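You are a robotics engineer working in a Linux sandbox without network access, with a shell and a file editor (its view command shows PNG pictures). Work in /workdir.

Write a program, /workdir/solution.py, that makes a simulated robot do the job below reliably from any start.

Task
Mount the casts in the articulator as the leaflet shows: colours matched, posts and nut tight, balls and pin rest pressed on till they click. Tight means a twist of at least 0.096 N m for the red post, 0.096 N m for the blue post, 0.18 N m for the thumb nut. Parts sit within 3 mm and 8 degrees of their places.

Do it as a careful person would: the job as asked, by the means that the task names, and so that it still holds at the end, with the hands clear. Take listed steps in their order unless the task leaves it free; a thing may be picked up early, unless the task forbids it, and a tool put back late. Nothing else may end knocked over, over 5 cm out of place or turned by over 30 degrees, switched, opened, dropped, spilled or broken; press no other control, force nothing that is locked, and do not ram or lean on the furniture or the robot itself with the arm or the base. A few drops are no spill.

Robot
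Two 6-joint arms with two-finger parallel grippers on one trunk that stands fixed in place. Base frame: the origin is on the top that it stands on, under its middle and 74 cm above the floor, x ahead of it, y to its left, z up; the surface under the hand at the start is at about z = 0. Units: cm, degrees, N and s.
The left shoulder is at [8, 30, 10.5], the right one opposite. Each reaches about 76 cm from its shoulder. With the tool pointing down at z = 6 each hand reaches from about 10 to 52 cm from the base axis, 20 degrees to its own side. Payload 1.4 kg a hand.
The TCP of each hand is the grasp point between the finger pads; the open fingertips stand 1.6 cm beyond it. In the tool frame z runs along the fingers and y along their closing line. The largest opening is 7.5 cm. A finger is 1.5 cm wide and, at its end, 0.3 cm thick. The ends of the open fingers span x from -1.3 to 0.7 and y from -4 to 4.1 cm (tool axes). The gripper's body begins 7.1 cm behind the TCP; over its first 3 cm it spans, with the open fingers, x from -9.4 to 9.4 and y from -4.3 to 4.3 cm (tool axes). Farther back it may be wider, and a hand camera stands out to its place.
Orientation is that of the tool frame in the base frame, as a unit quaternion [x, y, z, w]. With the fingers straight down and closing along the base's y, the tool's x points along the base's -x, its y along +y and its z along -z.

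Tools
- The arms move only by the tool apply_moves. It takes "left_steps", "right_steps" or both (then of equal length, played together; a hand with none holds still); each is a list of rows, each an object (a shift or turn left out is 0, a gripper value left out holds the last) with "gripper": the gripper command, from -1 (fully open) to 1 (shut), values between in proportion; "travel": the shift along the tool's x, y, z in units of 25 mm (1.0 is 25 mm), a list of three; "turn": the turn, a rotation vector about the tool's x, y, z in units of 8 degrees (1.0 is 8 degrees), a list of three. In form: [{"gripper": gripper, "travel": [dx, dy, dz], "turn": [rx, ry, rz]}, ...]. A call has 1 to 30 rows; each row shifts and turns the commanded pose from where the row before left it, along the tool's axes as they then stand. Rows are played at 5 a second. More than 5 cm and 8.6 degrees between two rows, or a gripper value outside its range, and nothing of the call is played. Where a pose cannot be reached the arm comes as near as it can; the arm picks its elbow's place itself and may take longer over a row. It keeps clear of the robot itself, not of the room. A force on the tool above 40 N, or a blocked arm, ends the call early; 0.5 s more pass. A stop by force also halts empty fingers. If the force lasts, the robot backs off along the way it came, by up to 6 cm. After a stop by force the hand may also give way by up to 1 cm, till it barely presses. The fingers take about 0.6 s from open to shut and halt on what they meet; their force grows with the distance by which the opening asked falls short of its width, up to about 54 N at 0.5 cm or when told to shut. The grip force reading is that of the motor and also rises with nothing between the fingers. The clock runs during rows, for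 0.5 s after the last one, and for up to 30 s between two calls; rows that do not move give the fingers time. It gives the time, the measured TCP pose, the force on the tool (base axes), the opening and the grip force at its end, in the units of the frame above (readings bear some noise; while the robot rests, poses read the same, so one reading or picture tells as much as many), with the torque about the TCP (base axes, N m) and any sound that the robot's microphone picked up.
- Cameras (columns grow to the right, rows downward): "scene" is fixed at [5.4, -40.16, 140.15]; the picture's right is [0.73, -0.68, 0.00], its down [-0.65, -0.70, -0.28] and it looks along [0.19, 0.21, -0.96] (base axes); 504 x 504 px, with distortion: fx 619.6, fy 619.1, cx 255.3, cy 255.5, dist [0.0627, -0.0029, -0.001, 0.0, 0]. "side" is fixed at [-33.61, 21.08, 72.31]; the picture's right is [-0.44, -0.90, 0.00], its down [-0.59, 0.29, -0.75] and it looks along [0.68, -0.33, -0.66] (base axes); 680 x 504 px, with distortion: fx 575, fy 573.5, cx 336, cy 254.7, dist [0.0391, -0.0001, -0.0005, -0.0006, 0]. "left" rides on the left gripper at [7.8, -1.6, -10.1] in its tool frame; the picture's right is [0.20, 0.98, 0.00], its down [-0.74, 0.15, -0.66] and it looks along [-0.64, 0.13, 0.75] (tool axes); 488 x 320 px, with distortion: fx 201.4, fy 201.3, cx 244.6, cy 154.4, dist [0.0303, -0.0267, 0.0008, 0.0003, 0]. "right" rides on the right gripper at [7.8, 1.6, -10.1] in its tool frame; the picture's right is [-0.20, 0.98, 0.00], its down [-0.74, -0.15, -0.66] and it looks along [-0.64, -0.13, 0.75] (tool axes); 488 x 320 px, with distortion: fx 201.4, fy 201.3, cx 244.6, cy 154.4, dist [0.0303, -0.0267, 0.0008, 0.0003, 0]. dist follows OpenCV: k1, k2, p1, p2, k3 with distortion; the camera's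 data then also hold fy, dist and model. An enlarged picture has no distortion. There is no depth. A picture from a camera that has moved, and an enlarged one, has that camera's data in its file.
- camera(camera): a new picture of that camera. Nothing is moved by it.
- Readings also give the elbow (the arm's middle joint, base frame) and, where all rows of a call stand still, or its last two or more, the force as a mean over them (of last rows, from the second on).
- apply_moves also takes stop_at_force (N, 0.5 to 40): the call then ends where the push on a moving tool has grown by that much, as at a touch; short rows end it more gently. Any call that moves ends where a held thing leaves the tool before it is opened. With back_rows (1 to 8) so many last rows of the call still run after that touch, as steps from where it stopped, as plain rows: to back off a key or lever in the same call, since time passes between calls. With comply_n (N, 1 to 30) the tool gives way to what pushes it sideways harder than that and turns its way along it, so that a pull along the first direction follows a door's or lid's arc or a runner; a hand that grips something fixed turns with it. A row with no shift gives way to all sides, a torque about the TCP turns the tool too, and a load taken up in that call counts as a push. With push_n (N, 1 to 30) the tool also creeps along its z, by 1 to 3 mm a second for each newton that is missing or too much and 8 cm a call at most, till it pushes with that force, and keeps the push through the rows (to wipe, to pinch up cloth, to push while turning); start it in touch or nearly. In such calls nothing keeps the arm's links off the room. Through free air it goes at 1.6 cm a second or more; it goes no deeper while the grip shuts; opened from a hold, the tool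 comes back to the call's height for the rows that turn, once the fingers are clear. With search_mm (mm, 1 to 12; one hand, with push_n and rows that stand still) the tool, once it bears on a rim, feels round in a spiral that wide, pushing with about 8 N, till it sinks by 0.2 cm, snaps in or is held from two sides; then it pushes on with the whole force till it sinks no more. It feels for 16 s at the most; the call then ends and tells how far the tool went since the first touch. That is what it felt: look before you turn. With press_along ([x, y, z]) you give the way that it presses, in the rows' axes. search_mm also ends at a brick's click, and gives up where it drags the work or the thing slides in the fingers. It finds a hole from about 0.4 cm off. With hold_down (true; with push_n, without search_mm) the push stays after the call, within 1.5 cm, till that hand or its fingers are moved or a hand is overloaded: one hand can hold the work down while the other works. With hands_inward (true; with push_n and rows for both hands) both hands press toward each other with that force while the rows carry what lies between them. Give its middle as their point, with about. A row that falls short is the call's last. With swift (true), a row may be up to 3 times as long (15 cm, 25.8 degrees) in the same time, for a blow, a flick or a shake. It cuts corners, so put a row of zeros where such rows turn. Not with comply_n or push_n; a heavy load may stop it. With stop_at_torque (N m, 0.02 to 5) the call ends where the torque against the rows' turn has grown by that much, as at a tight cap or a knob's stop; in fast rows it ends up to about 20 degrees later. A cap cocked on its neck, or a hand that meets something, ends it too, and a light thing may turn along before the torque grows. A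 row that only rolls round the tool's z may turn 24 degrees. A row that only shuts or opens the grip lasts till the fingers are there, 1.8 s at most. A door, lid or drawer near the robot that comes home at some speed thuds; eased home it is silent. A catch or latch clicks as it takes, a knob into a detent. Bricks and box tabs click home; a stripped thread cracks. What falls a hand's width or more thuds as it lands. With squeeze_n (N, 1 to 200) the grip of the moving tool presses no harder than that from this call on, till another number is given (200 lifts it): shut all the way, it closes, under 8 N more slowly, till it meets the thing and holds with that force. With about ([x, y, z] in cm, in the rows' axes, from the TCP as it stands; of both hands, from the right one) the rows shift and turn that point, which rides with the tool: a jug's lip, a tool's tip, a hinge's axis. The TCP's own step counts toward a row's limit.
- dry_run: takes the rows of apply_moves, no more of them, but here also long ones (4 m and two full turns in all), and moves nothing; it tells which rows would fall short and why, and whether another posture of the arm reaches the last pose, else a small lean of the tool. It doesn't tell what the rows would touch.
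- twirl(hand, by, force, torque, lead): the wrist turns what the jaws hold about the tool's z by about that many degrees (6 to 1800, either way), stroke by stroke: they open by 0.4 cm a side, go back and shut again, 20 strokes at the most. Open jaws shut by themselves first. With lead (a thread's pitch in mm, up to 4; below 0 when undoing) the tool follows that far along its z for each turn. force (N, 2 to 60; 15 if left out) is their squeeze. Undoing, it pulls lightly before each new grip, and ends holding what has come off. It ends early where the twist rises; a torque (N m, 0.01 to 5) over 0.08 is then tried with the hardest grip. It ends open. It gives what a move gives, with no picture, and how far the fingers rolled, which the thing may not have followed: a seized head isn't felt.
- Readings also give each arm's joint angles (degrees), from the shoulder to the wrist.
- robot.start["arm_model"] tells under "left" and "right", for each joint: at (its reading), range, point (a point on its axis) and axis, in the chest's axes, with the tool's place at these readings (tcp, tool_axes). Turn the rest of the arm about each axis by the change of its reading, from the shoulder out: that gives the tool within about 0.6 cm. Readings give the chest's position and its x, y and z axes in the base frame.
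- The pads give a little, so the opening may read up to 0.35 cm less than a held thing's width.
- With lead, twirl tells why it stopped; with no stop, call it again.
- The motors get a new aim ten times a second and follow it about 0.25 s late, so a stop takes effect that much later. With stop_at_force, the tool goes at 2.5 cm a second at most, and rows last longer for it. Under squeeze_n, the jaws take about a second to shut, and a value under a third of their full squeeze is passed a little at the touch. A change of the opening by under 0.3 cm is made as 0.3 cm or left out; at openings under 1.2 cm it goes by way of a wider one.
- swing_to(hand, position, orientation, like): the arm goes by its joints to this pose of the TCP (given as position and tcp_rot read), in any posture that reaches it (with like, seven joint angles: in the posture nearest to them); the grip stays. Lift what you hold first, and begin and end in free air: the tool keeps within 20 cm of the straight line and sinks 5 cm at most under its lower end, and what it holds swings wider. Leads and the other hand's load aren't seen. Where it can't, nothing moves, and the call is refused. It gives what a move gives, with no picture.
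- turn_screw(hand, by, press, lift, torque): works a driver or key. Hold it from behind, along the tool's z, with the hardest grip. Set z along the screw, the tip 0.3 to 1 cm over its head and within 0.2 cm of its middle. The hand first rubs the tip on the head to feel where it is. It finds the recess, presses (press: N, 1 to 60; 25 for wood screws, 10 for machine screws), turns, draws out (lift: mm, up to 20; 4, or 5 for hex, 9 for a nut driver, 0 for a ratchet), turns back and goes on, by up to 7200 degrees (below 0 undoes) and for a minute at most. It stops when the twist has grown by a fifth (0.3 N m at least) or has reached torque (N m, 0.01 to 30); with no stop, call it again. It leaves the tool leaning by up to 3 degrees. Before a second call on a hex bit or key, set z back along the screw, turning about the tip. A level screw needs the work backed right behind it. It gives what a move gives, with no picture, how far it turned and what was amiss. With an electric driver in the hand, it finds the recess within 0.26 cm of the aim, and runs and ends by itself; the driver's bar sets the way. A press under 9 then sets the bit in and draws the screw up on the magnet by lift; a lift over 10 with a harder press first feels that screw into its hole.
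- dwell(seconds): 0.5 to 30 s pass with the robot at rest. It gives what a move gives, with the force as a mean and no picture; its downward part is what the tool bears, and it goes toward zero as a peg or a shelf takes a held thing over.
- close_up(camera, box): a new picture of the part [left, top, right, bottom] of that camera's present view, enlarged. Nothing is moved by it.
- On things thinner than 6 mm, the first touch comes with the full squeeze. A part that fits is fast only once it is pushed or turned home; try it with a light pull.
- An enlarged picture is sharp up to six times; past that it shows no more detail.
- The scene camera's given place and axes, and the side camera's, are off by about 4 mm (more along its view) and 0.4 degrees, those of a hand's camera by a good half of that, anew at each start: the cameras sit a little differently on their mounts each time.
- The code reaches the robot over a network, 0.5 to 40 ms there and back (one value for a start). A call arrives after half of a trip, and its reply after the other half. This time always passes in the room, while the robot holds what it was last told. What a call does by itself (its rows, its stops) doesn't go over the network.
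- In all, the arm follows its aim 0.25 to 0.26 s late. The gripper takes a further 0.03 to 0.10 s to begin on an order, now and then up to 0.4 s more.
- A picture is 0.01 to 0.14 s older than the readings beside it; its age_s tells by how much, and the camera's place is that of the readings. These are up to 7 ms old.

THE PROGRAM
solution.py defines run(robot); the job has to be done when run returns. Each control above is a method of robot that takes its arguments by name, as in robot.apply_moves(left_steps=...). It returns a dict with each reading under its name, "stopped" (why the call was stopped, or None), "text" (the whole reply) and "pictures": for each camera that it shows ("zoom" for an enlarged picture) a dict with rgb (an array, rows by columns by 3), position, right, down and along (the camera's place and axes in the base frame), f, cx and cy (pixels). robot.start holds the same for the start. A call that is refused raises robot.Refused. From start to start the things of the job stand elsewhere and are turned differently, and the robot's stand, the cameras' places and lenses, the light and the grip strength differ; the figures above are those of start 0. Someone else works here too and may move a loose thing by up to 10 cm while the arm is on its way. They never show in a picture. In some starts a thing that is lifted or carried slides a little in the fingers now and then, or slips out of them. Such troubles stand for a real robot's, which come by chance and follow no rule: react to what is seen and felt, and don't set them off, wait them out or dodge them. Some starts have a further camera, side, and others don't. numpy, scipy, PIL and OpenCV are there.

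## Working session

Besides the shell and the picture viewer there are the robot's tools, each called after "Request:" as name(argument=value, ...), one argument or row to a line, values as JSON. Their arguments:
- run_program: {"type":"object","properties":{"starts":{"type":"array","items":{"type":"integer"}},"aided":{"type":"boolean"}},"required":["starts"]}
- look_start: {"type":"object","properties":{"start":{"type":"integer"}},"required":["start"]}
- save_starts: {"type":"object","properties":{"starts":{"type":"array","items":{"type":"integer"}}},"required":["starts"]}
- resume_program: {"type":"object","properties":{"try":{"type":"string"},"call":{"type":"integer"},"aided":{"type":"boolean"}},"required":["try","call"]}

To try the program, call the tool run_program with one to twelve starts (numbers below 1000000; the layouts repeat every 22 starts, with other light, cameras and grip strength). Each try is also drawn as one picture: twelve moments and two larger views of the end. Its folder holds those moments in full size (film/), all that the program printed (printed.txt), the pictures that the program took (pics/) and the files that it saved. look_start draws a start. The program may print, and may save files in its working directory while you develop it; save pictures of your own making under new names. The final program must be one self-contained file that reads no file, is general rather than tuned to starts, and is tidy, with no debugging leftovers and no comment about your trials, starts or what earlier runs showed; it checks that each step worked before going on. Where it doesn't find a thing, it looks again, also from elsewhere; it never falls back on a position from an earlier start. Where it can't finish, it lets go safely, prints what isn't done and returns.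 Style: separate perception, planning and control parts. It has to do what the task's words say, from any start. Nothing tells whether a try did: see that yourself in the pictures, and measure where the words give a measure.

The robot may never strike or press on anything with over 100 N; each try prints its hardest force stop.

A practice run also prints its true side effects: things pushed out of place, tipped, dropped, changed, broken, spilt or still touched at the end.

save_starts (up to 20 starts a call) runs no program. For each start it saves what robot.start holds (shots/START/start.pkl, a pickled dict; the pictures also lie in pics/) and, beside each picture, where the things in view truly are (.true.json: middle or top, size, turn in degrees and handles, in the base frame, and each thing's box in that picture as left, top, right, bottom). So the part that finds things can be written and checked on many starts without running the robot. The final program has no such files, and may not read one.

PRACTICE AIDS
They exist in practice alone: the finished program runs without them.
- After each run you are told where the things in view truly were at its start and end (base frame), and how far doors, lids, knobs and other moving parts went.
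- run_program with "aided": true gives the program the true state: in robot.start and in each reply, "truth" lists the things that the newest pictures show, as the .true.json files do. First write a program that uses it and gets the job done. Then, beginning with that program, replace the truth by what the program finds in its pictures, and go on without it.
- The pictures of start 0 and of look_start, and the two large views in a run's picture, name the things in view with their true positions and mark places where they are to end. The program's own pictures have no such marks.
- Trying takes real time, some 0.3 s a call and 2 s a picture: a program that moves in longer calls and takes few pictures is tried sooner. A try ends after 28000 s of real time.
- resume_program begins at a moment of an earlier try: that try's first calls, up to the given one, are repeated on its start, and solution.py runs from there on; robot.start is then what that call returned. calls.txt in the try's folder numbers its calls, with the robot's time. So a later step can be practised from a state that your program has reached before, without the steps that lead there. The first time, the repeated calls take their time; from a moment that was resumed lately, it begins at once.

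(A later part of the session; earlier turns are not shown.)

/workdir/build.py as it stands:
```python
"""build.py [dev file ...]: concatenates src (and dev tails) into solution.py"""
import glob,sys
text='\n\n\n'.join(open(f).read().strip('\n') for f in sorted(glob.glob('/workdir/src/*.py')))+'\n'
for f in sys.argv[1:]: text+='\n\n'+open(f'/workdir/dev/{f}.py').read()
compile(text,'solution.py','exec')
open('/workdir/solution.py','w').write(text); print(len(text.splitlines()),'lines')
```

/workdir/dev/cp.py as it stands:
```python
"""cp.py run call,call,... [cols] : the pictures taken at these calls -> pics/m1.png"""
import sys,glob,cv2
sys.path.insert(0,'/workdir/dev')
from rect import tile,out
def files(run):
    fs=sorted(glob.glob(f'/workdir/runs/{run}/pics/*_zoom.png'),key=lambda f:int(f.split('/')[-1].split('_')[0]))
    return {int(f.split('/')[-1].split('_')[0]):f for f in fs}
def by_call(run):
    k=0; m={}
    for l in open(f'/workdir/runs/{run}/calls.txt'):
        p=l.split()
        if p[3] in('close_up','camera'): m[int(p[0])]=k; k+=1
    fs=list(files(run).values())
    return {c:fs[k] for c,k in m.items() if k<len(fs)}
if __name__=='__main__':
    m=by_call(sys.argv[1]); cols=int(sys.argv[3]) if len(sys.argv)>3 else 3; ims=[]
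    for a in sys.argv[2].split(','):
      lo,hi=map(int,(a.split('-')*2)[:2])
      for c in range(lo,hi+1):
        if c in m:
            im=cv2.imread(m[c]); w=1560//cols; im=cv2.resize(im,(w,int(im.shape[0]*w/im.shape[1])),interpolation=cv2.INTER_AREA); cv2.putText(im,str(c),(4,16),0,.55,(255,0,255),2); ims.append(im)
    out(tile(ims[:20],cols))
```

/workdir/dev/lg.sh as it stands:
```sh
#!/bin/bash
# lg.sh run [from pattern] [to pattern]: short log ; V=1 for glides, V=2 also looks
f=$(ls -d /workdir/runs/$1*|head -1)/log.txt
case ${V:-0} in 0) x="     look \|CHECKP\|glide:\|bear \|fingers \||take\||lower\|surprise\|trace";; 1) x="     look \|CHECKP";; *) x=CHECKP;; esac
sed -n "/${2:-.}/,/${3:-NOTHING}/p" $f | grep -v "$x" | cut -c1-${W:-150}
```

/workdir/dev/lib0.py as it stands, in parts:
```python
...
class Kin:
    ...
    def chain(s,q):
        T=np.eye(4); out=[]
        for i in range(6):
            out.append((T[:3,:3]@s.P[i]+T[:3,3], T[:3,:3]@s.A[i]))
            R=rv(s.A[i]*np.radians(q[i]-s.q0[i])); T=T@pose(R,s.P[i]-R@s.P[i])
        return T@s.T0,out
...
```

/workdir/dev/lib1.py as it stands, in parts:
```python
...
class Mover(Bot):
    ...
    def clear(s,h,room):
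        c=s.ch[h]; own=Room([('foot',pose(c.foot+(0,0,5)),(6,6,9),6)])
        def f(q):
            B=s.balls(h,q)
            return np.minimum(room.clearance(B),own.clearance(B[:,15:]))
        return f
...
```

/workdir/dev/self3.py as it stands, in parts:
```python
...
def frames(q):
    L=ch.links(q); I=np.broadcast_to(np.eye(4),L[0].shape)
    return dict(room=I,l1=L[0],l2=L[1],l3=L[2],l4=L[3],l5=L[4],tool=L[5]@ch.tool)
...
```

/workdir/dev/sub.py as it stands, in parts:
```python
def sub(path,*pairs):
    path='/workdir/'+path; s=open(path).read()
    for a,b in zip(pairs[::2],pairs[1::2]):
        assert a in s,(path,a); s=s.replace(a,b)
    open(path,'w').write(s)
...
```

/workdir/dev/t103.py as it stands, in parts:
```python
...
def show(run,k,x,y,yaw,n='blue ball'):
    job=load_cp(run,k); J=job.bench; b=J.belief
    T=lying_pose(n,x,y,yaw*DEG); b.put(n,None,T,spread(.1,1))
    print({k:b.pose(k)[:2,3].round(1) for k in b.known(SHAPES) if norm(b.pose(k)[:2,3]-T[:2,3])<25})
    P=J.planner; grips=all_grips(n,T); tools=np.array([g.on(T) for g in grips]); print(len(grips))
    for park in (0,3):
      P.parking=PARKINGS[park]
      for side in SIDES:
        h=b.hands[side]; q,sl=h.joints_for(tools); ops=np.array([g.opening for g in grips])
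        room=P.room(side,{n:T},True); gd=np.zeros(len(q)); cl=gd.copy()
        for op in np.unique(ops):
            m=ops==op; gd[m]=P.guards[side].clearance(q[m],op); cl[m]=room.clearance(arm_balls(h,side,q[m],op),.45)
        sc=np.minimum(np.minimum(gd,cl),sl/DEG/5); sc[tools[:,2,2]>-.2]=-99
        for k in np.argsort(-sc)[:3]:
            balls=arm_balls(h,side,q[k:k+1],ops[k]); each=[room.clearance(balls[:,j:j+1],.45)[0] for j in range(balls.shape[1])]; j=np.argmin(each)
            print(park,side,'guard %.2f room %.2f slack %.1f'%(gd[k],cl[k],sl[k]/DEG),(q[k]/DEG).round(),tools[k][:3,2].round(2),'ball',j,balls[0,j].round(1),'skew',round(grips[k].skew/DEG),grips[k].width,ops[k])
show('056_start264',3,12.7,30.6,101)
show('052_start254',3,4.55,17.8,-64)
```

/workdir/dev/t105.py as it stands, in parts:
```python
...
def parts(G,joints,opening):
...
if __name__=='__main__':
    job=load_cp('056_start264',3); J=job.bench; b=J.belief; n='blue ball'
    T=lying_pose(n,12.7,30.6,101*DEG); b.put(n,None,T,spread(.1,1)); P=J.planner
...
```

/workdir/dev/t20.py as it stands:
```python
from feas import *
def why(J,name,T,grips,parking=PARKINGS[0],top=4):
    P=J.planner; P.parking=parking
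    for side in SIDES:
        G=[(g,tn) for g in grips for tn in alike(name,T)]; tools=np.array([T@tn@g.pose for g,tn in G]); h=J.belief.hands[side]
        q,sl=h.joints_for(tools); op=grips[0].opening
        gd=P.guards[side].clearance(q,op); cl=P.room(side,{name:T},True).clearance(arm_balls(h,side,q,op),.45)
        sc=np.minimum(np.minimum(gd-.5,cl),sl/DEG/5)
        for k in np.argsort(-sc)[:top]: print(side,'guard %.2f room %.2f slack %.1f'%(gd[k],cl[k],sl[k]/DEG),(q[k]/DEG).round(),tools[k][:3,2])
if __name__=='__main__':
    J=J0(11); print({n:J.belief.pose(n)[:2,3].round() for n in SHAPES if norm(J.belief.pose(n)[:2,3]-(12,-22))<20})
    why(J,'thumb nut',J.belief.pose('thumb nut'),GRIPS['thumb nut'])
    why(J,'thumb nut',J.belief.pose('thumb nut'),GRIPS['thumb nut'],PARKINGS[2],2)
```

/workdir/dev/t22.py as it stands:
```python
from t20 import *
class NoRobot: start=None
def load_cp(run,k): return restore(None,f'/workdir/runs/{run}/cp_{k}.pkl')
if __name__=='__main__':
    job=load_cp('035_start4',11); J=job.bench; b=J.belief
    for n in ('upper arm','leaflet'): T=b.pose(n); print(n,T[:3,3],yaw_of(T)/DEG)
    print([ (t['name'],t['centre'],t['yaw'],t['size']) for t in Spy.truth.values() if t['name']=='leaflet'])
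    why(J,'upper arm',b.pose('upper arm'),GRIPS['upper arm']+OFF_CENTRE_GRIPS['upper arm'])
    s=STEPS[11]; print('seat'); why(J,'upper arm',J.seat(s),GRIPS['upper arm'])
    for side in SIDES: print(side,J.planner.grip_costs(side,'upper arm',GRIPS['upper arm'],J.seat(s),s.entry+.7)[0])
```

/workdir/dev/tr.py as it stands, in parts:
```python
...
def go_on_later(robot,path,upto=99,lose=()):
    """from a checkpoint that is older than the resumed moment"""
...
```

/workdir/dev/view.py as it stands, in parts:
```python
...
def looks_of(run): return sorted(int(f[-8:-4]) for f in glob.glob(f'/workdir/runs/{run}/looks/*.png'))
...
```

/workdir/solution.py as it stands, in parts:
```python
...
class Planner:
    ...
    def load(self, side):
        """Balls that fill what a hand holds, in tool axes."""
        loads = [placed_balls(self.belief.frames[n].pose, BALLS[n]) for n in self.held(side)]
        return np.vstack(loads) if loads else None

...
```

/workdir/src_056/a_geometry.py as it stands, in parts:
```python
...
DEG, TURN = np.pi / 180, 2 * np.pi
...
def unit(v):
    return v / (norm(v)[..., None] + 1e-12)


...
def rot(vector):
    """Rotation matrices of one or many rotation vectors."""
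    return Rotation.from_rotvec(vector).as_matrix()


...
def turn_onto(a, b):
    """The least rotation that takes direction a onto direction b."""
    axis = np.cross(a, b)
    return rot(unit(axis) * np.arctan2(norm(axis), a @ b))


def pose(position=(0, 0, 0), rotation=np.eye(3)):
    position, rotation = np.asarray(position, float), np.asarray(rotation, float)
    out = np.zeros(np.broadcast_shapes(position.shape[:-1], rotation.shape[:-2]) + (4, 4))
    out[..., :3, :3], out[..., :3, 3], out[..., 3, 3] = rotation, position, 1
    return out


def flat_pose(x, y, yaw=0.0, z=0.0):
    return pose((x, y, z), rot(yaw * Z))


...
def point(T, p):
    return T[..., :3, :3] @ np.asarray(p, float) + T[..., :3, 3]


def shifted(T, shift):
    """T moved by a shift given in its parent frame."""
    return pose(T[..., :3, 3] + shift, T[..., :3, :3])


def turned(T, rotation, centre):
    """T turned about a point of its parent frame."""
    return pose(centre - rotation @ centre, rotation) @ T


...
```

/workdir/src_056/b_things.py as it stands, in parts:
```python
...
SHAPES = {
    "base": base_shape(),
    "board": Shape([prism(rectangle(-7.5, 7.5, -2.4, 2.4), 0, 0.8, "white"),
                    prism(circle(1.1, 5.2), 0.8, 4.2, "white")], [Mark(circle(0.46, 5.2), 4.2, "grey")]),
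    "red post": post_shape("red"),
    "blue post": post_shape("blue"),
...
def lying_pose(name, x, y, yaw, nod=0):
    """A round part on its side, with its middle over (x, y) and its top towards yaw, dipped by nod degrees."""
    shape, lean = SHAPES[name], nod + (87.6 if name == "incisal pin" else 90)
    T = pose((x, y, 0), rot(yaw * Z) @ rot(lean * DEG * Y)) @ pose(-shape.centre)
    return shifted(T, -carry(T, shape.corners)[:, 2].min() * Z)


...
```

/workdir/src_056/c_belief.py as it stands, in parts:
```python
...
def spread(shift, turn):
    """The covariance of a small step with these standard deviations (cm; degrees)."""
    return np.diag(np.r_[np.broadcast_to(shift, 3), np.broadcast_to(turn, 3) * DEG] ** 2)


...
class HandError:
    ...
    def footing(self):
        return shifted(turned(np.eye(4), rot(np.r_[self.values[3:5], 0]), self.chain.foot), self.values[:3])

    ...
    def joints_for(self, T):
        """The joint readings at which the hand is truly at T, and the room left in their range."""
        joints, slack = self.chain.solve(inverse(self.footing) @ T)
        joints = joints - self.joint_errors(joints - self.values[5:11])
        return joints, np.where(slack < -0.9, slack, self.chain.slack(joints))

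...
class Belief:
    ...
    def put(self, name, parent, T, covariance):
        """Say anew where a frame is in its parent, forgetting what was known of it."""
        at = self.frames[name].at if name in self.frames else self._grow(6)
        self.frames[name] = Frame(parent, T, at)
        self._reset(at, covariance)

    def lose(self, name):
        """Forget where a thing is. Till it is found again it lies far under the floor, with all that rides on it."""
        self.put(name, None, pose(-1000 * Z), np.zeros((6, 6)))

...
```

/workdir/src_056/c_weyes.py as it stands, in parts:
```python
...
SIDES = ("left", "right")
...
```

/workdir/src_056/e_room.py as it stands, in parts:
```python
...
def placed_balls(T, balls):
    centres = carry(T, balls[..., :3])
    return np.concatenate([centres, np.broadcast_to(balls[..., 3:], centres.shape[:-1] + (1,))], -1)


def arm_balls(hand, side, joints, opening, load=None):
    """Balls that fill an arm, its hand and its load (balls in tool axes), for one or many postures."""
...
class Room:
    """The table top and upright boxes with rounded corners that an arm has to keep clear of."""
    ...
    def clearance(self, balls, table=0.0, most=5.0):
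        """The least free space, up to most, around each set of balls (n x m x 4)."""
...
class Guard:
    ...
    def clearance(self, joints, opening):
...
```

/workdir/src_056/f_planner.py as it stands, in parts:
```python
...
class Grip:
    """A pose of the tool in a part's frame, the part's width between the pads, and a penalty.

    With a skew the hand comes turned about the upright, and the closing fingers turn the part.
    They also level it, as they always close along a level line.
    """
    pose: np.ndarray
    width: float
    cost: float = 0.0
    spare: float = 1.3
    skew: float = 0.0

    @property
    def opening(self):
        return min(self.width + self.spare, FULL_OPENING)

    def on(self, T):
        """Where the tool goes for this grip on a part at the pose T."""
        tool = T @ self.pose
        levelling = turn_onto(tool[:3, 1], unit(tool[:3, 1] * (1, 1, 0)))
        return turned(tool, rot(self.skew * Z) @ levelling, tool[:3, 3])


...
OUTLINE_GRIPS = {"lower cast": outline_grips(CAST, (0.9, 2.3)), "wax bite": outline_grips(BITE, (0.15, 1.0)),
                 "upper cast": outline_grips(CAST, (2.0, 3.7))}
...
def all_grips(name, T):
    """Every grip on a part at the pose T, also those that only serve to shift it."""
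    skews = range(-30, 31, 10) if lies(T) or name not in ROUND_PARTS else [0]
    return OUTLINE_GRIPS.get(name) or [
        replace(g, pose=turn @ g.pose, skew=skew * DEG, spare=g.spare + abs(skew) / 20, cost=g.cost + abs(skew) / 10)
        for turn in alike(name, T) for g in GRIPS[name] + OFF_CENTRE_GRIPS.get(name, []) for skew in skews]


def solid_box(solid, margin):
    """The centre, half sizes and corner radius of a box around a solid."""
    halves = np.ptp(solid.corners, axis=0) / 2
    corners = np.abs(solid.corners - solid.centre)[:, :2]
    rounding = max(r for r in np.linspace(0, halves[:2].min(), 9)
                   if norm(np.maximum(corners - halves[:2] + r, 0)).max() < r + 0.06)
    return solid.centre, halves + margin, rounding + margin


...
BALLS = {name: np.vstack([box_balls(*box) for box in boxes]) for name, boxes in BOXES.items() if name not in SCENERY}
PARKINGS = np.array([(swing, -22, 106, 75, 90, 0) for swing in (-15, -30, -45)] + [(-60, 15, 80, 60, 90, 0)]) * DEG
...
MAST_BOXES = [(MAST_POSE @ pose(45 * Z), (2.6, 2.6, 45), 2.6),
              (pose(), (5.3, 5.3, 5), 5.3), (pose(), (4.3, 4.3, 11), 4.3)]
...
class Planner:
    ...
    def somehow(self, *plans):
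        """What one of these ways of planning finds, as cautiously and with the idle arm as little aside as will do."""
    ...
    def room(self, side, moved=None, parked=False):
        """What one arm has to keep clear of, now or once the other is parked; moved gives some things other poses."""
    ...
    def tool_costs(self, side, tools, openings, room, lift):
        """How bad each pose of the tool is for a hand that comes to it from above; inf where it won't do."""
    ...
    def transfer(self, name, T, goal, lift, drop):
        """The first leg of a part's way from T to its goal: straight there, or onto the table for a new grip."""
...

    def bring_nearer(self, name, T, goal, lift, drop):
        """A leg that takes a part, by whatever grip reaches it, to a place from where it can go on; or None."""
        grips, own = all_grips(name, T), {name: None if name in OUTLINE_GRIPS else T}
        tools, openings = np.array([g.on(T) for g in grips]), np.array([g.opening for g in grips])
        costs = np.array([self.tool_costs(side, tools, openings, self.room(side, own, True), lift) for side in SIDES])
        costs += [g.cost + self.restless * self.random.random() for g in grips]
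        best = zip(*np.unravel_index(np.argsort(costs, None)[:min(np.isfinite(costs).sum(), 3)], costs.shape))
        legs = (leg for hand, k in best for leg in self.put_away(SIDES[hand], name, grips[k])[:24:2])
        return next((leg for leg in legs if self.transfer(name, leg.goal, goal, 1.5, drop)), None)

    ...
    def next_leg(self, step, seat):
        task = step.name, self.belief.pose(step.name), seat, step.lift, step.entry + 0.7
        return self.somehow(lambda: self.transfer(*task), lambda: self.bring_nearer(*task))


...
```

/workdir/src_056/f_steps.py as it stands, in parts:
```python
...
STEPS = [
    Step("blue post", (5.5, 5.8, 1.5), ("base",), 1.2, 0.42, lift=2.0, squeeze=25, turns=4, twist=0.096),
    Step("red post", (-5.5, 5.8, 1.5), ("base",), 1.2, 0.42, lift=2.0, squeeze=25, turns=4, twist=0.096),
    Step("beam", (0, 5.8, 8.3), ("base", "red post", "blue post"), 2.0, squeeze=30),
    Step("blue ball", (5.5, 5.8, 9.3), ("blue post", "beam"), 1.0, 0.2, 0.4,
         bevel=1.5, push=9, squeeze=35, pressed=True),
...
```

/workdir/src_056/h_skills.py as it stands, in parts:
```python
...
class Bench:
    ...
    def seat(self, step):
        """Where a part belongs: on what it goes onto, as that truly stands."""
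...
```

```bash
cd /workdir/dev && cat > t106.py <<'EOF'
"""share of poses near the feet for which some grip exists, by grip family"""
from t22 import *
def on(g,T,slant):
    tool=T@g.pose; line=unit(tool[:3,1]*(1,1,0))
    t=turned(tool,rot(g.skew*Z)@turn_onto(tool[:3,1],line),tool[:3,3])
    line=unit(t[:3,1]*(1,1,0))
    return shifted(turned(t,rot(slant*np.cross(line,Z)),point(t,(0,0,1.))),0.35*g.opening*abs(np.sin(slant))*Z)
def best(J,n,T,grips,slant):
    P=J.planner; own={n:None if n in OUTLINE_GRIPS else T}
    tools=np.array([on(g,T,slant) for g in grips]); ops=np.array([g.opening for g in grips])
    for c in (0.6,-0.4):
        P.caution=c
        for side in SIDES:
            P.parking=PARKINGS[0] if side==('left' if T[1,3]>0 else 'right') else PARKINGS[3]
            if np.isfinite(P.tool_costs(side,tools,ops,P.room(side,own,True),1.5)).any(): return 2 if c>0 else 1
    return 0
if __name__=='__main__':
    job=load_cp('056_start264',3); J=job.bench; b=J.belief
    for m in SHAPES:
        if m!='base' and b.frames[m].parent is None: J.finder.lose(m)
    J.finder.haunts.clear()
    rng=np.random.default_rng(0)
    fixed=Room(MAST_BOXES+[(pose(h.chain.foot),(3.7,10.1,6.7),.1) for h in b.hands.values()])
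    for n in sys.argv[1:]:
        rows=[]
        while len(rows)<40:
            x,y,yaw=rng.uniform(3,20),rng.uniform(0,46),rng.uniform(0,TURN)
            T=lying_pose(n,x,y,yaw) if 'ball' in n else flat_pose(x,y,yaw)
            c=fixed.clearance(placed_balls(T,BALLS[n])[None],np.inf)[0]
            if not .8<c<3.5: continue
            G=all_grips(n,T); r0=best(J,n,T,G,0)
            if r0==2: rows.append((2,2,2,2)); continue
            N=[replace(g,spare=g.spare-.5) for g in G]
            r1=best(J,n,T,N,0); r2=max(r1,*(best(J,n,T,N,s*DEG) for s in (15,-15))); r3=max(r2,*(best(J,n,T,N,s*DEG) for s in (28,-28))) if r2<2 else 2
            rows.append((r0,r1,r2,r3))
            if r0==0: print(n,'%.1f %.1f yaw %.0f gap %.1f'%(x,y,yaw/DEG,c),rows[-1],flush=True)
        rows=np.array(rows); print(n,'none:',(rows==0).sum(0),'tight',(rows==1).sum(0),flush=True)
EOF
(time python3 t106.py 'blue ball' 'green plate' 'wax bite') > /tmp/a.txt 2>&1 & (time python3 t106.py 'pin rest' 'thumb nut' 'beam' 'upper arm') > /tmp/b.txt 2>&1; wait; cat /tmp/a.txt /tmp/b.txt
```

```text
blue ball 13.3 33.6 yaw 196 gap 2.4 (0, 0, 2, 2)
blue ball 11.5 24.3 yaw 283 gap 0.8 (0, 0, 0, 0)
blue ball 12.0 37.4 yaw 359 gap 1.1 (0, 0, 0, 0)
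blue ball 11.6 37.5 yaw 78 gap 1.0 (0, 0, 1, 1)
blue ball 12.3 28.2 yaw 220 gap 1.5 (0, 0, 2, 2)
blue ball 12.8 36.6 yaw 119 gap 2.1 (0, 0, 2, 2)
blue ball 12.5 27.5 yaw 309 gap 1.7 (0, 0, 1, 1)
blue ball none: [7 7 2 2] tight [5 5 3 3]
green plate 14.0 34.4 yaw 18 gap 1.5 (0, 0, 2, 2)
green plate none: [1 1 0 0] tight [1 0 0 0]
wax bite 14.4 32.8 yaw 195 gap 1.2 (0, 0, 2, 2)
wax bite none: [1 1 0 0] tight [2 2 0 0]

real	0m28.034s
user	0m27.362s
sys	0m0.168s
pin rest 13.3 33.6 yaw 196 gap 2.2 (0, 0, 1, 1)
pin rest 12.8 27.7 yaw 346 gap 1.7 (0, 0, 1, 1)
pin rest 12.0 37.4 yaw 359 gap 0.9 (0, 0, 0, 0)
pin rest 12.3 28.2 yaw 220 gap 1.1 (0, 0, 0, 0)
pin rest 13.1 33.2 yaw 53 gap 1.9 (0, 0, 1, 1)
pin rest 12.8 36.6 yaw 119 gap 1.6 (0, 0, 0, 0)
pin rest 12.5 27.5 yaw 309 gap 1.4 (0, 0, 0, 0)
pin rest 12.6 29.7 yaw 72 gap 1.5 (0, 0, 0, 0)
pin rest none: [8 8 5 5] tight [4 4 6 6]
thumb nut 12.5 35.5 yaw 256 gap 1.4 (0, 0, 0, 0)
thumb nut 12.3 30.2 yaw 131 gap 1.2 (0, 0, 0, 0)
thumb nut 12.7 35.6 yaw 307 gap 1.7 (0, 0, 1, 1)
thumb nut 12.1 31.3 yaw 55 gap 1.0 (0, 0, 0, 0)
thumb nut 12.4 28.4 yaw 292 gap 1.4 (0, 0, 1, 1)
thumb nut none: [5 5 3 3] tight [5 4 2 2]
beam none: [0 0 0 0] tight [0 0 0 0]
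upper arm none: [0 0 0 0] tight [0 0 0 0]

real	0m18.300s
user	0m17.841s
sys	0m0.340s
```

```bash
cd /workdir && cat dev/sub.py && python3 - <<'EOF'
import sys; sys.path.insert(0,'dev')
from sub import sub
sub('src/f_planner.py',
'''    With a skew the hand comes turned about the upright, and the closing fingers turn the part.
    They also level it, as they always close along a level line.
    """''',
'''    The fingers close along a level line, or one that is off level by the slant. With a skew the hand
    comes turned about the upright. Either way, the closing fingers turn the part to suit them.
    """''',
'''    skew: float = 0.0

    @property''','''    skew: float = 0.0
    slant: float = 0.0

    @property''',
'''        levelling = turn_onto(tool[:3, 1], unit(tool[:3, 1] * (1, 1, 0)))
        return turned(tool, rot(self.skew * Z) @ levelling, tool[:3, 3])
''','''        line = unit(tool[:3, 1] * (1, 1, 0))
        tool = turned(tool, rot(self.skew * Z) @ turn_onto(tool[:3, 1], line), tool[:3, 3])
        if self.slant:
            tool = turned(tool, rot(self.slant * np.cross(tool[:3, 1], Z)), point(tool, Z))
        return shifted(tool, 0.35 * self.opening * abs(self.slant) * Z)
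''',
'''def solid_box(solid, margin):''','''def cramped_grips(name, T):
    """Grips for a part that lies close to the robot: less wide open, and slanting away from it."""
    return [replace(g, slant=slant * DEG, spare=g.spare - 0.5) for g in all_grips(name, T) for slant in (0, -15, 15)]


def solid_box(solid, margin):''',
'''    def bring_nearer(self, name, T, goal, lift, drop):
        """A leg that takes a part, by whatever grip reaches it, to a place from where it can go on; or None."""
        grips, own = all_grips(name, T), {name: None if name in OUTLINE_GRIPS else T}
''','''    def bring_nearer(self, grips_on, name, T, goal, lift, drop):
        """A leg that takes a part, by whatever grip reaches it, to a place from where it can go on; or None."""
        grips, own = grips_on(name, T), {name: None if name in OUTLINE_GRIPS else T}
''',
'''        return self.somehow(lambda: self.transfer(*task), lambda: self.bring_nearer(*task))
''','''        return (self.somehow(lambda: self.transfer(*task), lambda: self.bring_nearer(all_grips, *task))
                or self.somehow(lambda: self.bring_nearer(cramped_grips, *task)))
''')
EOF
cd dev && cat > t107.py <<'EOF'
from t22 import *
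from t105 import parts
def show(run,k,x,y,yaw,n='blue ball'):
    job=load_cp(run,k); J=job.bench; b=J.belief
    T=lying_pose(n,x,y,yaw*DEG); b.put(n,None,T,spread(.1,1)); P=J.planner
    s=[s for s in STEPS if s.name==n][0]; t=time.time(); l=P.next_leg(s,J.seat(s))
    print(run,'%.0fs'%(time.time()-t),None if l is None else (l.side,l.grip.width,l.grip.opening,l.grip.skew/DEG,l.grip.slant/DEG,P.caution,l.grip.on(T).round(2)))
show('056_start264',3,12.7,30.6,101)
show('052_start254',3,4.55,17.8,-64)
show('052_start254',3,4.55,17.8,116)
EOF
python3 t107.py; cat ../runs/052_start254/log.txt | grep -n "blue ball" | tail -12 | cut -c1-200
```

```text
def sub(path,*pairs):
    path='/workdir/'+path; s=open(path).read()
    for a,b in zip(pairs[::2],pairs[1::2]):
        assert a in s,(path,a); s=s.replace(a,b)
    open(path,'w').write(s)
def between(path,a,b,new):
    path='/workdir/'+path; s=open(path).read(); i=s.index(a); j=s.index(b,i+1) if b else len(s)
    open(path,'w').write(s[:i]+new+s[j:])
056_start264 6s ('left', 2.58, 3.38, 0.0, 14.999999999999998, -0.4, array([[-0.83, -0.18, -0.53, 12.73],
       [-0.29,  0.95,  0.12, 30.38],
       [ 0.48,  0.26, -0.84,  2.14],
       [ 0.  ,  0.  ,  0.  ,  1.  ]]))
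052_start254 7s None
052_start254 6s ('left', 1.8, 3.5999999999999996, -20.0, -14.999999999999998, -0.4, array([[ 0.04,  0.96, -0.28,  5.03],
       [ 0.87,  0.1 ,  0.47, 17.3 ],
       [ 0.48, -0.26, -0.84,  2.11],
       [ 0.  ,  0.  ,  0.  ,  1.  ]]))
316:[350 522s] ||inspect blue ball
318:[352 526s]     look r blue ball m0.71 l14 d0.51
319:[352 526s] ||TROUBLE in attempt : no hand can bring the blue ball to its place @ ['attempt', 'mount', 'fetch']
320:[352 526s] |recover blue ball no hand can bring the blue ball to its place
325:[356 529s] ||inspect blue ball
328:[359 534s]     look r blue ball m0.74 l14 d0.36
329:[359 534s] ||TROUBLE in attempt : no hand can bring the blue ball to its place @ ['attempt', 'mount', 'fetch']
330:[359 534s] |recover blue ball no hand can bring the blue ball to its place
335:[363 538s] ||inspect blue ball
337:[365 542s]     look r blue ball m0.74 l14 d0.61
338:[365 542s] ||TROUBLE in attempt : no hand can bring the blue ball to its place @ ['attempt', 'mount', 'fetch']
339:[365 542s] |recover blue ball 
```

```bash
cd /workdir && V=2 W=170 dev/lg.sh 052_start254 | sed -n '/^\[29[0-9]/,$p' | head -50; python3 dev/cp.py 052_start254 352,359,365 3; ls runs/052_start254 | head -30
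```

```text
[291 449s]     look l base m0.85 l127 d0.07 | beam m0.85 l54 d0.03 | red post m0.74 l16 d0.03 | blue post m0.72 l8 d0.03
[291 449s]    astray 0.09 -0.05 0.5
[291 449s] DONE beam cpu 62 22:32
[291 449s]    = beam: true xy [ 0.13 -0.  ] z [8.3, 9.3] yaw 0 tilt 0 | belief [ 0.06 -0.01 -0.01] yaw 0.3 tilt 0.1
[291 449s] do blue ball
[292 449s]    astray 29.78 -8.40 90.0
[292 449s]    plan leg(left grip(tilt 70) [36.24  1.35  9.3 ] c5.1 last) -14.999999999999998
[292 449s] ||take left blue ball grip(tilt 70)
[294 453s]    swing left [-0.1 -0.   0.3  0.1 -0.1 -0.1]
[295 453s]     look l blue ball m0.02 l10 d0.44
[299 455s]     look l blue ball m0.03 l12 d0.77
[299 455s]    gone left ['blue ball']
[299 455s] ||||TROUBLE in reach_for : the blue ball is not where it was @ ['reach_for', 'go_over', 'look_round']
[299 455s] |recover blue ball the blue ball is not where it was
[300 457s]    astray 29.78 -8.40 90.0
[301 458s]    fingers 4.45 0.1 {}
[302 460s] ||find [blue ball]
[303 460s]       at truth blue ball shows 0.00 score 0.56 top [ 0.74 72.55 30.06  1.57]
[303 460s]       at truth blue ball shows 0.00 score 0.53 top [ 0.82 69.49 27.59  0.  ]
[308 460s]    search scene 1 lost ['blue ball']
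[309 460s]       at truth blue ball shows 1.00 score 0.86 top [ 0.79  4.38 17.22  0.79]
[309 460s]       at truth blue ball shows 1.00 score 0.73 top [ 0.72 -5.95 11.86  3.53]
[310 460s]    search left 1 lost []
[311 460s]    astray 36.60 -8.40 90.0
[311 460s]    plan None -14.999999999999998
[311 460s] ||inspect blue ball
[313 477s]    look down on [ 4.15 17.56  0.89] right
[314 477s]      surprise blue ball as right sees it 29
[314 477s]      surprise blue ball as right sees it 28
[314 477s]      surprise blue ball as right sees it 25
[314 477s]     look r blue ball m0.72 l14 d1.94
[314 477s] ||TROUBLE in attempt : no hand can bring the blue ball to its place @ ['attempt', 'mount', 'fetch']
[314 477s] |recover blue ball no hand can bring the blue ball to its place
[315 478s]    astray 36.32 -8.35 90.4
[316 479s]    fingers 7.49 0.0 {}
[318 480s]    astray 36.32 -8.35 90.4
[318 480s]    plan None -14.999999999999998
[318 480s] ||inspect blue ball
[320 486s]    swing right [ 0.1 -0.3  0.5 -0.3 -0.2  0.1]
[320 486s]    look down on [ 4.51 17.81  0.93] right
[321 486s]     look r blue ball m0.71 l14 d1.15
[321 486s] ||TROUBLE in attempt : no hand can bring the blue ball to its place @ ['attempt', 'mount', 'fetch']
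[321 486s] |recover blue ball no hand can bring the blue ball to its place
[322 487s]    astray 36.27 -8.35 90.4
[323 488s]    fingers 7.49 0.2 {}
[325 489s]    astray 36.27 -8.35 90.4
[325 489s]    plan None -14.999999999999998
[325 489s] ||inspect blue ball
[326 494s]    look down on [ 4.58 17.86  0.93] right
[327 494s]     look r blue ball m0.75 l14 d0.34
calls.txt
cp_0.pkl
cp_1.pkl
cp_2.pkl
cp_3.pkl
film
film.png
log.txt
looks
pics
printed.txt
solution.py
```

View /workdir/pics/m1.png

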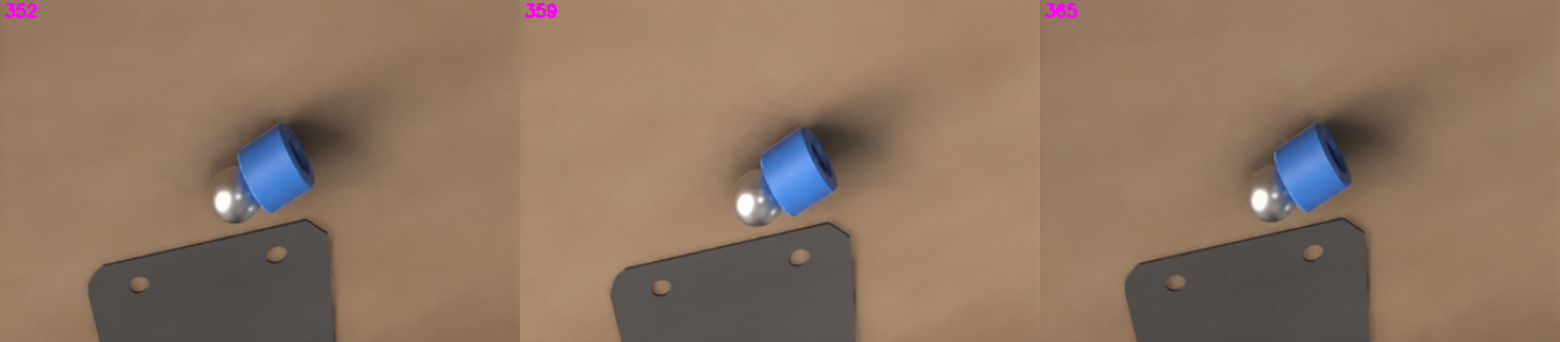

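```bash
cd /workdir && grep -n "def go_on" -A22 dev/*.py | head -70; sed -n 270,290p runs/056_start264/calls.txt | cut -c1-150; python3 build.py spy tr trf x9
```

```text
dev/tr.py:68:def go_on(robot,path,upto=99):
dev/tr.py-69-    job=restore(Spy(robot),path)
dev/tr.py-70-    try:
dev/tr.py-71-        for step in STEPS[len(job.done):upto]: job.do(step)
dev/tr.py-72-    except Trouble as e: log('STOPPED',e)
dev/tr.py-73-    except Exception: log('CRASH',traceback.format_exc()); raise
dev/tr.py-74-    job.withdraw(); log('END')
dev/tr.py:75:def go_on_later(robot,path,upto=99,lose=()):
dev/tr.py-76-    """from a checkpoint that is older than the resumed moment"""
dev/tr.py-77-    job=restore(Spy(robot),path)
dev/tr.py-78-    for a in job.bench.arms.values(): a.call('dwell',seconds=.5); a.lose_aim()
dev/tr.py-79-    for n in lose: job.bench.finder.lose(n)
dev/tr.py-80-    try:
dev/tr.py-81-        for step in STEPS[len(job.done):upto]: job.do(step)
dev/tr.py-82-    except Trouble as e: log('STOPPED',e)
dev/tr.py-83-    except Exception: log('CRASH',traceback.format_exc()); raise
dev/tr.py-84-    job.withdraw(); log('END')
270 425.9 s close_up
271 427.1 s apply_moves
272 428.1 s apply_moves
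273 428.1 s close_up
274 428.5 s close_up
275 432.5 s apply_moves
276 435.2 s apply_moves
277 435.2 s close_up
278 438.4 s apply_moves
279 438.4 s close_up
280 438.6 s close_up
281 438.8 s close_up
282 440.4 s dwell
283 441.3 s apply_moves
284 442.2 s apply_moves
285 442.2 s close_up
286 444.5 s close_up
287 444.8 s close_up
288 445.5 s close_up
289 445.7 s close_up
290 445.9 s close_up
3566 lines
```

Request:
resume_program(
  try="052_start254",
  call=302,
  aided=true,
)

```text
start 254: the program ran to its end; ended at 599 s after 77 calls; force stops 0; side effects: none; picture: runs/057_start254/film.png
truly, at the start (base frame, cm): articulator base middle [30.5, 7.8, 1.4], turned -96.0 degrees; cross beam middle [34.9, 27.8, 0.5], turned -86.0 degrees; green mounting plate middle [24.7, -8.4, 0.8], turned 9.0 degrees; lower cast middle [40.5, -35.8, 1.9], turned -60.0 degrees; wax bite middle [37.6, -16.2, 0.5], turned -155.0 degrees; upper cast middle [43.7, -6.2, 2.2], turned 97.0 degrees; orange mounting plate middle [10.9, -4.0, 1.5], turned -86.0 degrees; upper arm middle [46.4, 30.5, 0.8], turned 179.0 degrees; incisal pin middle [22.3, 27.2, 7.0], turned -95.0 degrees; red post middle [23.2, 37.4, 5.2], turned -95.0 degrees; red hinge ball middle [35.3, -7.3, 0.9], turned -155.0 degrees; blue post middle [22.8, 32.2, 5.2], turned -95.0 degrees; blue hinge ball middle [9.0, 10.9, 0.9], turned 26.0 degrees; pin rest middle [41.1, 47.6, 0.6], turned 31.0 degrees; thumb nut middle [29.1, -21.2, 0.8], turned -109.0 degrees; parts board middle [22.8, 32.2, 2.1], turned -95.0 degrees
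truly, at the end (base frame, cm): articulator base middle [30.5, 7.8, 1.4], turned -96.0 degrees; cross beam middle [36.9, 7.0, 8.8], turned -96.0 degrees; green mounting plate middle [24.7, -8.4, 0.8], turned 9.0 degrees; lower cast middle [40.5, -35.8, 1.9], turned -60.0 degrees; wax bite middle [37.6, -16.2, 0.5], turned -155.0 degrees; upper cast middle [43.7, -6.2, 2.2], turned 97.0 degrees; orange mounting plate middle [10.9, -4.0, 1.5], turned -86.0 degrees; upper arm middle [46.4, 30.5, 0.8], turned 179.0 degrees; incisal pin middle [22.3, 27.2, 7.0], turned -95.0 degrees; red post middle [37.5, 12.5, 5.9], turned 119.0 degrees; red hinge ball middle [35.3, -7.3, 0.9], turned -155.0 degrees; blue post middle [36.3, 1.6, 5.9], turned 100.0 degrees; blue hinge ball middle [4.5, 17.7, 0.9], turned -64.0 degrees; pin rest middle [41.1, 47.6, 0.6], turned 31.0 degrees; thumb nut middle [29.1, -21.2, 0.8], turned -109.0 degrees; parts board middle [22.8, 32.2, 2.1], turned -95.0 degrees
```

```bash
cd /workdir && cp solution_051.py solution.py; V=2 W=170 dev/lg.sh 057_start254 | head -40; cd dev; python3 - <<'EOF'
from view import *
run='057_start254'; ns=looks_of(run); d=pickle.load(open(f'/workdir/runs/{run}/looks/{ns[-1]:04d}.pkl','rb'))
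print(d.keys()); print(d['truth'].get('blue ball'))
for k,v in d.items():
    if k!='truth': print(k,type(v))
EOF
```

```text
[293 462s] do blue ball
[294 462s] ||find [blue ball]
[295 462s]       at truth blue ball shows 0.00 score 0.56 top [ 0.73 72.55 30.06  1.57]
[295 462s]       at truth blue ball shows 0.00 score 0.53 top [ 0.79 57.38 22.75  3.14]
[300 462s]    search scene 1 lost ['blue ball']
[301 462s]       at truth blue ball shows 1.00 score 0.81 top [ 0.79  4.38 17.22  0.39]
[301 462s]       at truth blue ball shows 1.00 score 0.72 top [ 0.74 -5.55 13.47  5.11]
[302 462s]    search left 1 lost []
[302 462s]    astray 36.53 -8.40 90.0
[302 462s]    plan leg(left grip(tilt 90 skew -30) [19.09  0.91  0.89] c0.9 relay) -14.999999999999998
[302 462s] ||take left blue ball grip(tilt 90 skew -30)
[303 473s]    swing left [-0.  -0.  -0.  -0.1 -0.   0. ]
[304 476s]     > apply_moves {'left hand out of reach, approached as far as the arm can': "row 13 (row 13: the arm would meet the robot's body; short by 0.6 cm and 1.0 de
[304 476s]    halts [np.float64(1.0604526957269986)]
[304 476s] ||||TROUBLE in reach_for : the left arm came too near to the robot @ ['reach_for', 'go_over', 'go', 'travel', 'command', 'call']
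[304 476s] |recover blue ball the left arm came too near to the robot
[305 477s]    astray 36.53 -8.40 90.0
[306 478s]    fingers 6.14 0.0 {}
[308 479s]    astray 36.53 -8.40 90.0
[308 479s]    plan leg(left grip(tilt 90 skew -30) [39.29 30.    0.89] c1.0 relay) -14.999999999999998
[308 479s] ||take left blue ball grip(tilt 90 skew -30)
[309 487s]    swing left [ 0.1  0.1  0.  -0.2 -0.1 -0.1]
[310 489s]     > apply_moves {'left hand out of reach, approached as far as the arm can': "row 5 (row 5: the arm would meet the robot's body; short by 0.6 cm and 5.0 degr
[310 489s]    halts [np.float64(1.0604526957269986), np.float64(1.3102667808532715)]
[310 489s] ||||TROUBLE in reach_for : the left arm came too near to the robot @ ['reach_for', 'go_over', 'go', 'travel', 'command', 'call']
[310 489s] |recover blue ball the left arm came too near to the robot
[311 490s]    astray 36.53 -8.40 90.0
[312 491s]    fingers 6.14 0.0 {}
[314 492s]    astray 36.53 -8.40 90.0
[314 492s]    plan None -14.999999999999998
[314 492s] ||inspect blue ball
[315 500s]    swing left [ 0.1  0.  -0.  -0.   0.1  0.1]
[317 505s]    swing right [ 0.  -0.   0.   0.  -0.  -0.1]
[318 509s]    look down on [ 4.24 17.62  0.89] right
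[319 509s]      surprise blue ball as right sees it 27
[319 509s]      surprise blue ball as right sees it 26
[319 509s]      surprise blue ball as right sees it 23
[319 509s]     look r blue ball m0.72 l14 d1.96
[319 509s] ||TROUBLE in attempt : no hand can bring the blue ball to its place @ ['attempt', 'mount', 'fetch']
[319 509s] |recover blue ball no hand can bring the blue ball to its place
dict_keys(['state', 'camera', 'names', 'fits', 'focal', 'centre', 'read', 'truth', 'hands', 'after'])
{'name': 'blue hinge ball', 'centre': [4.5, 17.7, 0.9], 'size': [1.8, 1.8, 2.6], 'yaw': -64.0, 'tilt': 90, 'foot_top_z': [-0.3, 2.1]}
state <class 'bytes'>
camera <class 'str'>
names <class 'list'>
fits <class 'dict'>
focal <class 'float'>
centre <class 'numpy.ndarray'>
read <class 'numpy.ndarray'>
hands <class 'list'>
after <class 'dict'>
```

```bash
cd /workdir/dev && cat > t108.py <<'EOF'
from t22 import *
from t105 import parts
job=load_cp('052_start254',3); J=job.bench; b=J.belief; n='blue ball'
T=lying_pose(n,4.5,17.7,116*DEG); b.put(n,None,T,spread(.1,1)); P=J.planner
print({k:b.hands[k].footing[:3,3].round(2) for k in SIDES})
grips=cramped_grips(n,T); tools=np.array([g.on(T) for g in grips]); ops=np.array([g.opening for g in grips])
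for park in (0,3):
  P.parking=PARKINGS[park]
  for side in SIDES:
    h=b.hands[side]; q,sl=h.joints_for(tools); room=P.room(side,{n:T},True); gd=np.zeros(len(q)); cl=gd.copy()
    for op in np.unique(ops):
        m=ops==op; gd[m]=P.guards[side].clearance(q[m],op); cl[m]=room.clearance(arm_balls(h,side,q[m],op),.45)
    sc=np.minimum(np.minimum(gd,cl+.3),sl/DEG/5); sc[tools[:,2,2]>-.2]=-99
    for k in np.argsort(-sc)[:6]:
        balls=arm_balls(h,side,q[k:k+1],ops[k]); each=[room.clearance(balls[:,j:j+1],.45)[0] for j in range(balls.shape[1])]; j=np.argmin(each); g=grips[k]
        print(park,side,parts(P.guards[side],q[k:k+1],ops[k]),'room %.2f slack %.1f'%(cl[k],sl[k]/DEG),(q[k]/DEG).round(),tools[k][:3,2].round(2),'ball',j,balls[0,j].round(1),'skew',round(g.skew/DEG),'slant',round(g.slant/DEG),g.width,round(ops[k],1))
EOF
python3 t108.py | sed 's/np.int64//g'; grep -n "^30[3-9]\|^31[01]" ../runs/057_start254/calls.txt; grep -n "would meet" ../runs/057_start254/log.txt | cut -c1-600
```

```text
{'left': array([ 0.02, -0.33, -0.1 ]), 'right': array([ 1.04,  0.31, -0.02])}
0 left apart 0.02 ((0), (2)) fixed 0.12 ball 7 room 0.46 slack 22.2 [ 84.   5. 132.  66.  78. -13.] [-0.22  0.36 -0.91] ball 16 [ 6.6 17.3  0.2  0.2] skew -30 slant -15 1.8 4.1
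0 left apart 0.99 ((0), (2)) fixed 0.01 ball 7 room -0.25 slack 26.7 [107.  -5. 137.  61. 100.  18.] [ 0.27  0.16 -0.95] ball 13 [-1.3  6.9 16.2  4.6] skew -30 slant 15 1.8 4.1
0 left apart 1.65 ((0), (3)) fixed -0.10 ball 7 room 0.52 slack 18.1 [ 81.  14. 128.  70.  77.  -8.] [-0.28  0.47 -0.84] ball 56 [8.8 8.3 1.3 1.2] skew -20 slant -15 1.8 3.6
0 left apart -0.10 ((0), (2)) fixed -0.15 ball 7 room 0.48 slack 23.4 [ 80.   4. 134.  65.  76.  -7.] [-0.28  0.31 -0.91] ball 16 [ 6.4 17.7  0.2  0.2] skew -20 slant -15 1.8 3.6
0 left apart 1.31 ((1), (0)) fixed -0.17 ball 7 room 0.41 slack 30.0 [107. -14. 142.  58. 102.  26.] [ 0.26  0.03 -0.97] ball 61 [ 3.  16.8  0.1  0.2] skew -20 slant 15 1.8 3.6
0 left apart 0.06 ((0), (2)) fixed -0.19 ball 7 room 0.59 slack 29.2 [ 91.  -8. 139.  59.  87.   9.] [-0.02  0.17 -0.98] ball 61 [ 2.7 17.   0.3  0.2] skew -20 slant 0 1.8 3.6
0 right apart 25.99 ((6), (5)) fixed -0.04 ball 7 room -0.59 slack 30.2 [ 99.  25. 104.  14. 117.  61.] [ 0.4   0.54 -0.74] ball 41 [ 4.2 19.5  6.1  0.6] skew 10 slant 15 2.58 3.9
0 right apart 26.22 ((6), (5)) fixed -0.39 ball 7 room -0.31 slack 26.9 [101.  28.  98.  23. 123.  73.] [ 0.49  0.46 -0.74] ball 47 [ 4.3 19.   6.8  0.8] skew 0 slant 15 2.58 3.4
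0 right apart 25.69 ((6), (4)) fixed 0.27 ball 13 room -0.78 slack 32.7 [ 97.  23. 108.   7. 110.  50.] [ 0.3   0.6  -0.74] ball 41 [ 3.7 19.7  6.2  0.6] skew 20 slant 15 2.58 4.4
0 right apart 25.62 ((0), (2)) fixed -0.63 ball 13 room -0.29 slack 34.1 [ 83.  23. 110.   1.  62.  -6.] [-0.37  0.63 -0.68] ball 91 [ 8.3 19.   6.2  0.8] skew -10 slant 15 1.8 3.1
0 right apart 26.29 ((6), (5)) fixed -0.64 ball 13 room -0.68 slack 5.6 [ 104.   37.   85.   45.  106. -112.] [ 0.28  0.2  -0.94] ball 8 [-0.6  1.9 29.1  4.3] skew 10 slant 0 2.58 3.9
0 right apart 26.42 ((6), (5)) fixed -0.66 ball 7 room -0.47 slack 22.7 [102.  32.  91.  34. 127.  86.] [ 0.56  0.37 -0.74] ball 54 [ 2.8 18.9  6.9  1.1] skew -10 slant 15 2.58 3.9
3 left apart 0.02 ((0), (2)) fixed 0.12 ball 7 room 0.46 slack 22.2 [ 84.   5. 132.  66.  78. -13.] [-0.22  0.36 -0.91] ball 16 [ 6.6 17.3  0.2  0.2] skew -30 slant -15 1.8 4.1
3 left apart 0.99 ((0), (2)) fixed 0.01 ball 7 room -0.25 slack 26.7 [107.  -5. 137.  61. 100.  18.] [ 0.27  0.16 -0.95] ball 13 [-1.3  6.9 16.2  4.6] skew -30 slant 15 1.8 4.1
3 left apart 1.65 ((0), (3)) fixed -0.10 ball 7 room 0.52 slack 18.1 [ 81.  14. 128.  70.  77.  -8.] [-0.28  0.47 -0.84] ball 56 [8.8 8.3 1.3 1.2] skew -20 slant -15 1.8 3.6
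3 left apart -0.10 ((0), (2)) fixed -0.15 ball 7 room 0.48 slack 23.4 [ 80.   4. 134.  65.  76.  -7.] [-0.28  0.31 -0.91] ball 16 [ 6.4 17.7  0.2  0.2] skew -20 slant -15 1.8 3.6
3 left apart 1.31 ((1), (0)) fixed -0.17 ball 7 room 0.41 slack 30.0 [107. -14. 142.  58. 102.  26.] [ 0.26  0.03 -0.97] ball 61 [ 3.  16.8  0.1  0.2] skew -20 slant 15 1.8 3.6
3 left apart 0.06 ((0), (2)) fixed -0.19 ball 7 room 0.59 slack 29.2 [ 91.  -8. 139.  59.  87.   9.] [-0.02  0.17 -0.98] ball 61 [ 2.7 17.   0.3  0.2] skew -20 slant 0 1.8 3.6
3 right apart 25.99 ((6), (5)) fixed -0.04 ball 7 room -0.59 slack 30.2 [ 99.  25. 104.  14. 117.  61.] [ 0.4   0.54 -0.74] ball 41 [ 4.2 19.5  6.1  0.6] skew 10 slant 15 2.58 3.9
3 right apart 26.22 ((6), (5)) fixed -0.39 ball 7 room -0.31 slack 26.9 [101.  28.  98.  23. 123.  73.] [ 0.49  0.46 -0.74] ball 47 [ 4.3 19.   6.8  0.8] skew 0 slant 15 2.58 3.4
3 right apart 25.69 ((6), (4)) fixed 0.27 ball 13 room -0.78 slack 32.7 [ 97.  23. 108.   7. 110.  50.] [ 0.3   0.6  -0.74] ball 41 [ 3.7 19.7  6.2  0.6] skew 20 slant 15 2.58 4.4
3 right apart 25.62 ((0), (2)) fixed -0.63 ball 13 room -0.29 slack 34.1 [ 83.  23. 110.   1.  62.  -6.] [-0.37  0.63 -0.68] ball 91 [ 8.3 19.   6.2  0.8] skew -10 slant 15 1.8 3.1
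3 right apart 26.29 ((6), (5)) fixed -0.64 ball 13 room -0.68 slack 5.6 [ 104.   37.   85.   45.  106. -112.] [ 0.28  0.2  -0.94] ball 8 [-0.6  1.9 29.1  4.3] skew 10 slant 0 2.58 3.9
3 right apart 26.42 ((6), (5)) fixed -0.66 ball 7 room -0.47 slack 22.7 [102.  32.  91.  34. 127.  86.] [ 0.56  0.37 -0.74] ball 54 [ 2.8 18.9  6.9  1.1] skew -10 slant 15 2.58 3.9
303:303 460.7 s dwell
304:304 461.7 s dwell
305:305 461.7 s close_up
306:306 462.2 s close_up
307:307 464.4 s close_up
308:308 464.5 s close_up
309:309 464.7 s close_up
310:310 464.8 s close_up
311:311 465.0 s close_up
13:[304 476s]     > apply_moves {'left hand out of reach, approached as far as the arm can': "row 13 (row 13: the arm would meet the robot's body; short by 0.6 cm and 1.0 degrees)"}
23:[310 489s]     > apply_moves {'left hand out of reach, approached as far as the arm can': "row 5 (row 5: the arm would meet the robot's body; short by 0.6 cm and 5.0 degrees)"}
```

```bash
cd /workdir && cat > dev/x9.py <<'EOF'
def run(robot):
    go_on_later(robot,'/workdir/runs/056_start264/cp_3.pkl',4,['blue ball'])
EOF
python3 build.py spy tr trf x9
```

```text
3566 lines
```

Request:
resume_program(
  try="056_start264",
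  call=284,
  aided=true,
)

```text
start 264: the program ran to its end; ended at 737 s after 221 calls; force stops 0; side effects: none; picture: runs/058_start264/film.png
truly, at the start (base frame, cm): articulator base middle [28.4, -14.0, 1.4], turned 133.0 degrees; cross beam middle [20.0, 4.5, 0.5], turned -37.0 degrees; green mounting plate middle [32.3, -31.3, 0.8], turned 88.0 degrees; lower cast middle [43.5, -34.8, 1.9], turned -36.0 degrees; wax bite middle [54.3, -37.9, 0.5], turned 23.0 degrees; upper cast middle [40.5, -20.6, 2.2], turned -38.0 degrees; orange mounting plate middle [50.8, -27.2, 1.5], turned -53.0 degrees; upper arm middle [25.6, 13.9, 0.8], turned 46.0 degrees; incisal pin middle [14.9, -0.8, 7.0], turned -42.0 degrees; red post middle [7.3, 6.1, 5.2], turned -42.0 degrees; red hinge ball middle [36.5, -2.9, 0.9], turned -45.0 degrees; blue post middle [11.2, 2.6, 5.2], turned -42.0 degrees; blue hinge ball middle [12.9, 23.7, 0.9], turned 106.0 degrees; pin rest middle [-3.0, -16.5, 0.6], turned -21.0 degrees; thumb nut middle [65.7, -39.3, 0.8], turned 62.0 degrees; wax box middle [26.2, 43.1, 2.0], turned -50.0 degrees
truly, at the end (base frame, cm): articulator base middle [28.3, -14.0, 1.4], turned 133.0 degrees; cross beam middle [23.6, -18.4, 8.8], turned -47.0 degrees; green mounting plate middle [32.3, -31.3, 0.8], turned 88.0 degrees; lower cast middle [43.5, -34.8, 1.9], turned -36.0 degrees; wax bite middle [54.3, -37.9, 0.5], turned 23.0 degrees; upper cast middle [40.5, -20.6, 2.2], turned -38.0 degrees; orange mounting plate middle [50.8, -27.2, 1.5], turned -53.0 degrees; upper arm middle [25.6, 13.9, 0.8], turned 46.0 degrees; incisal pin middle [14.9, -0.8, 7.0], turned -42.0 degrees; red post middle [27.3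, -22.5, 5.9], turned -28.0 degrees; red hinge ball middle [36.5, -2.9, 0.9], turned -45.0 degrees; blue post middle [19.9, -14.3, 5.9], turned -72.0 degrees; blue hinge ball middle [12.7, 30.6, 0.9], turned 101.0 degrees; pin rest middle [-3.0, -16.5, 0.6], turned -21.0 degrees; thumb nut middle [65.7, -39.3, 0.8], turned 62.0 degrees; wax box middle [26.2, 43.1, 2.0], turned -50.0 degrees
```

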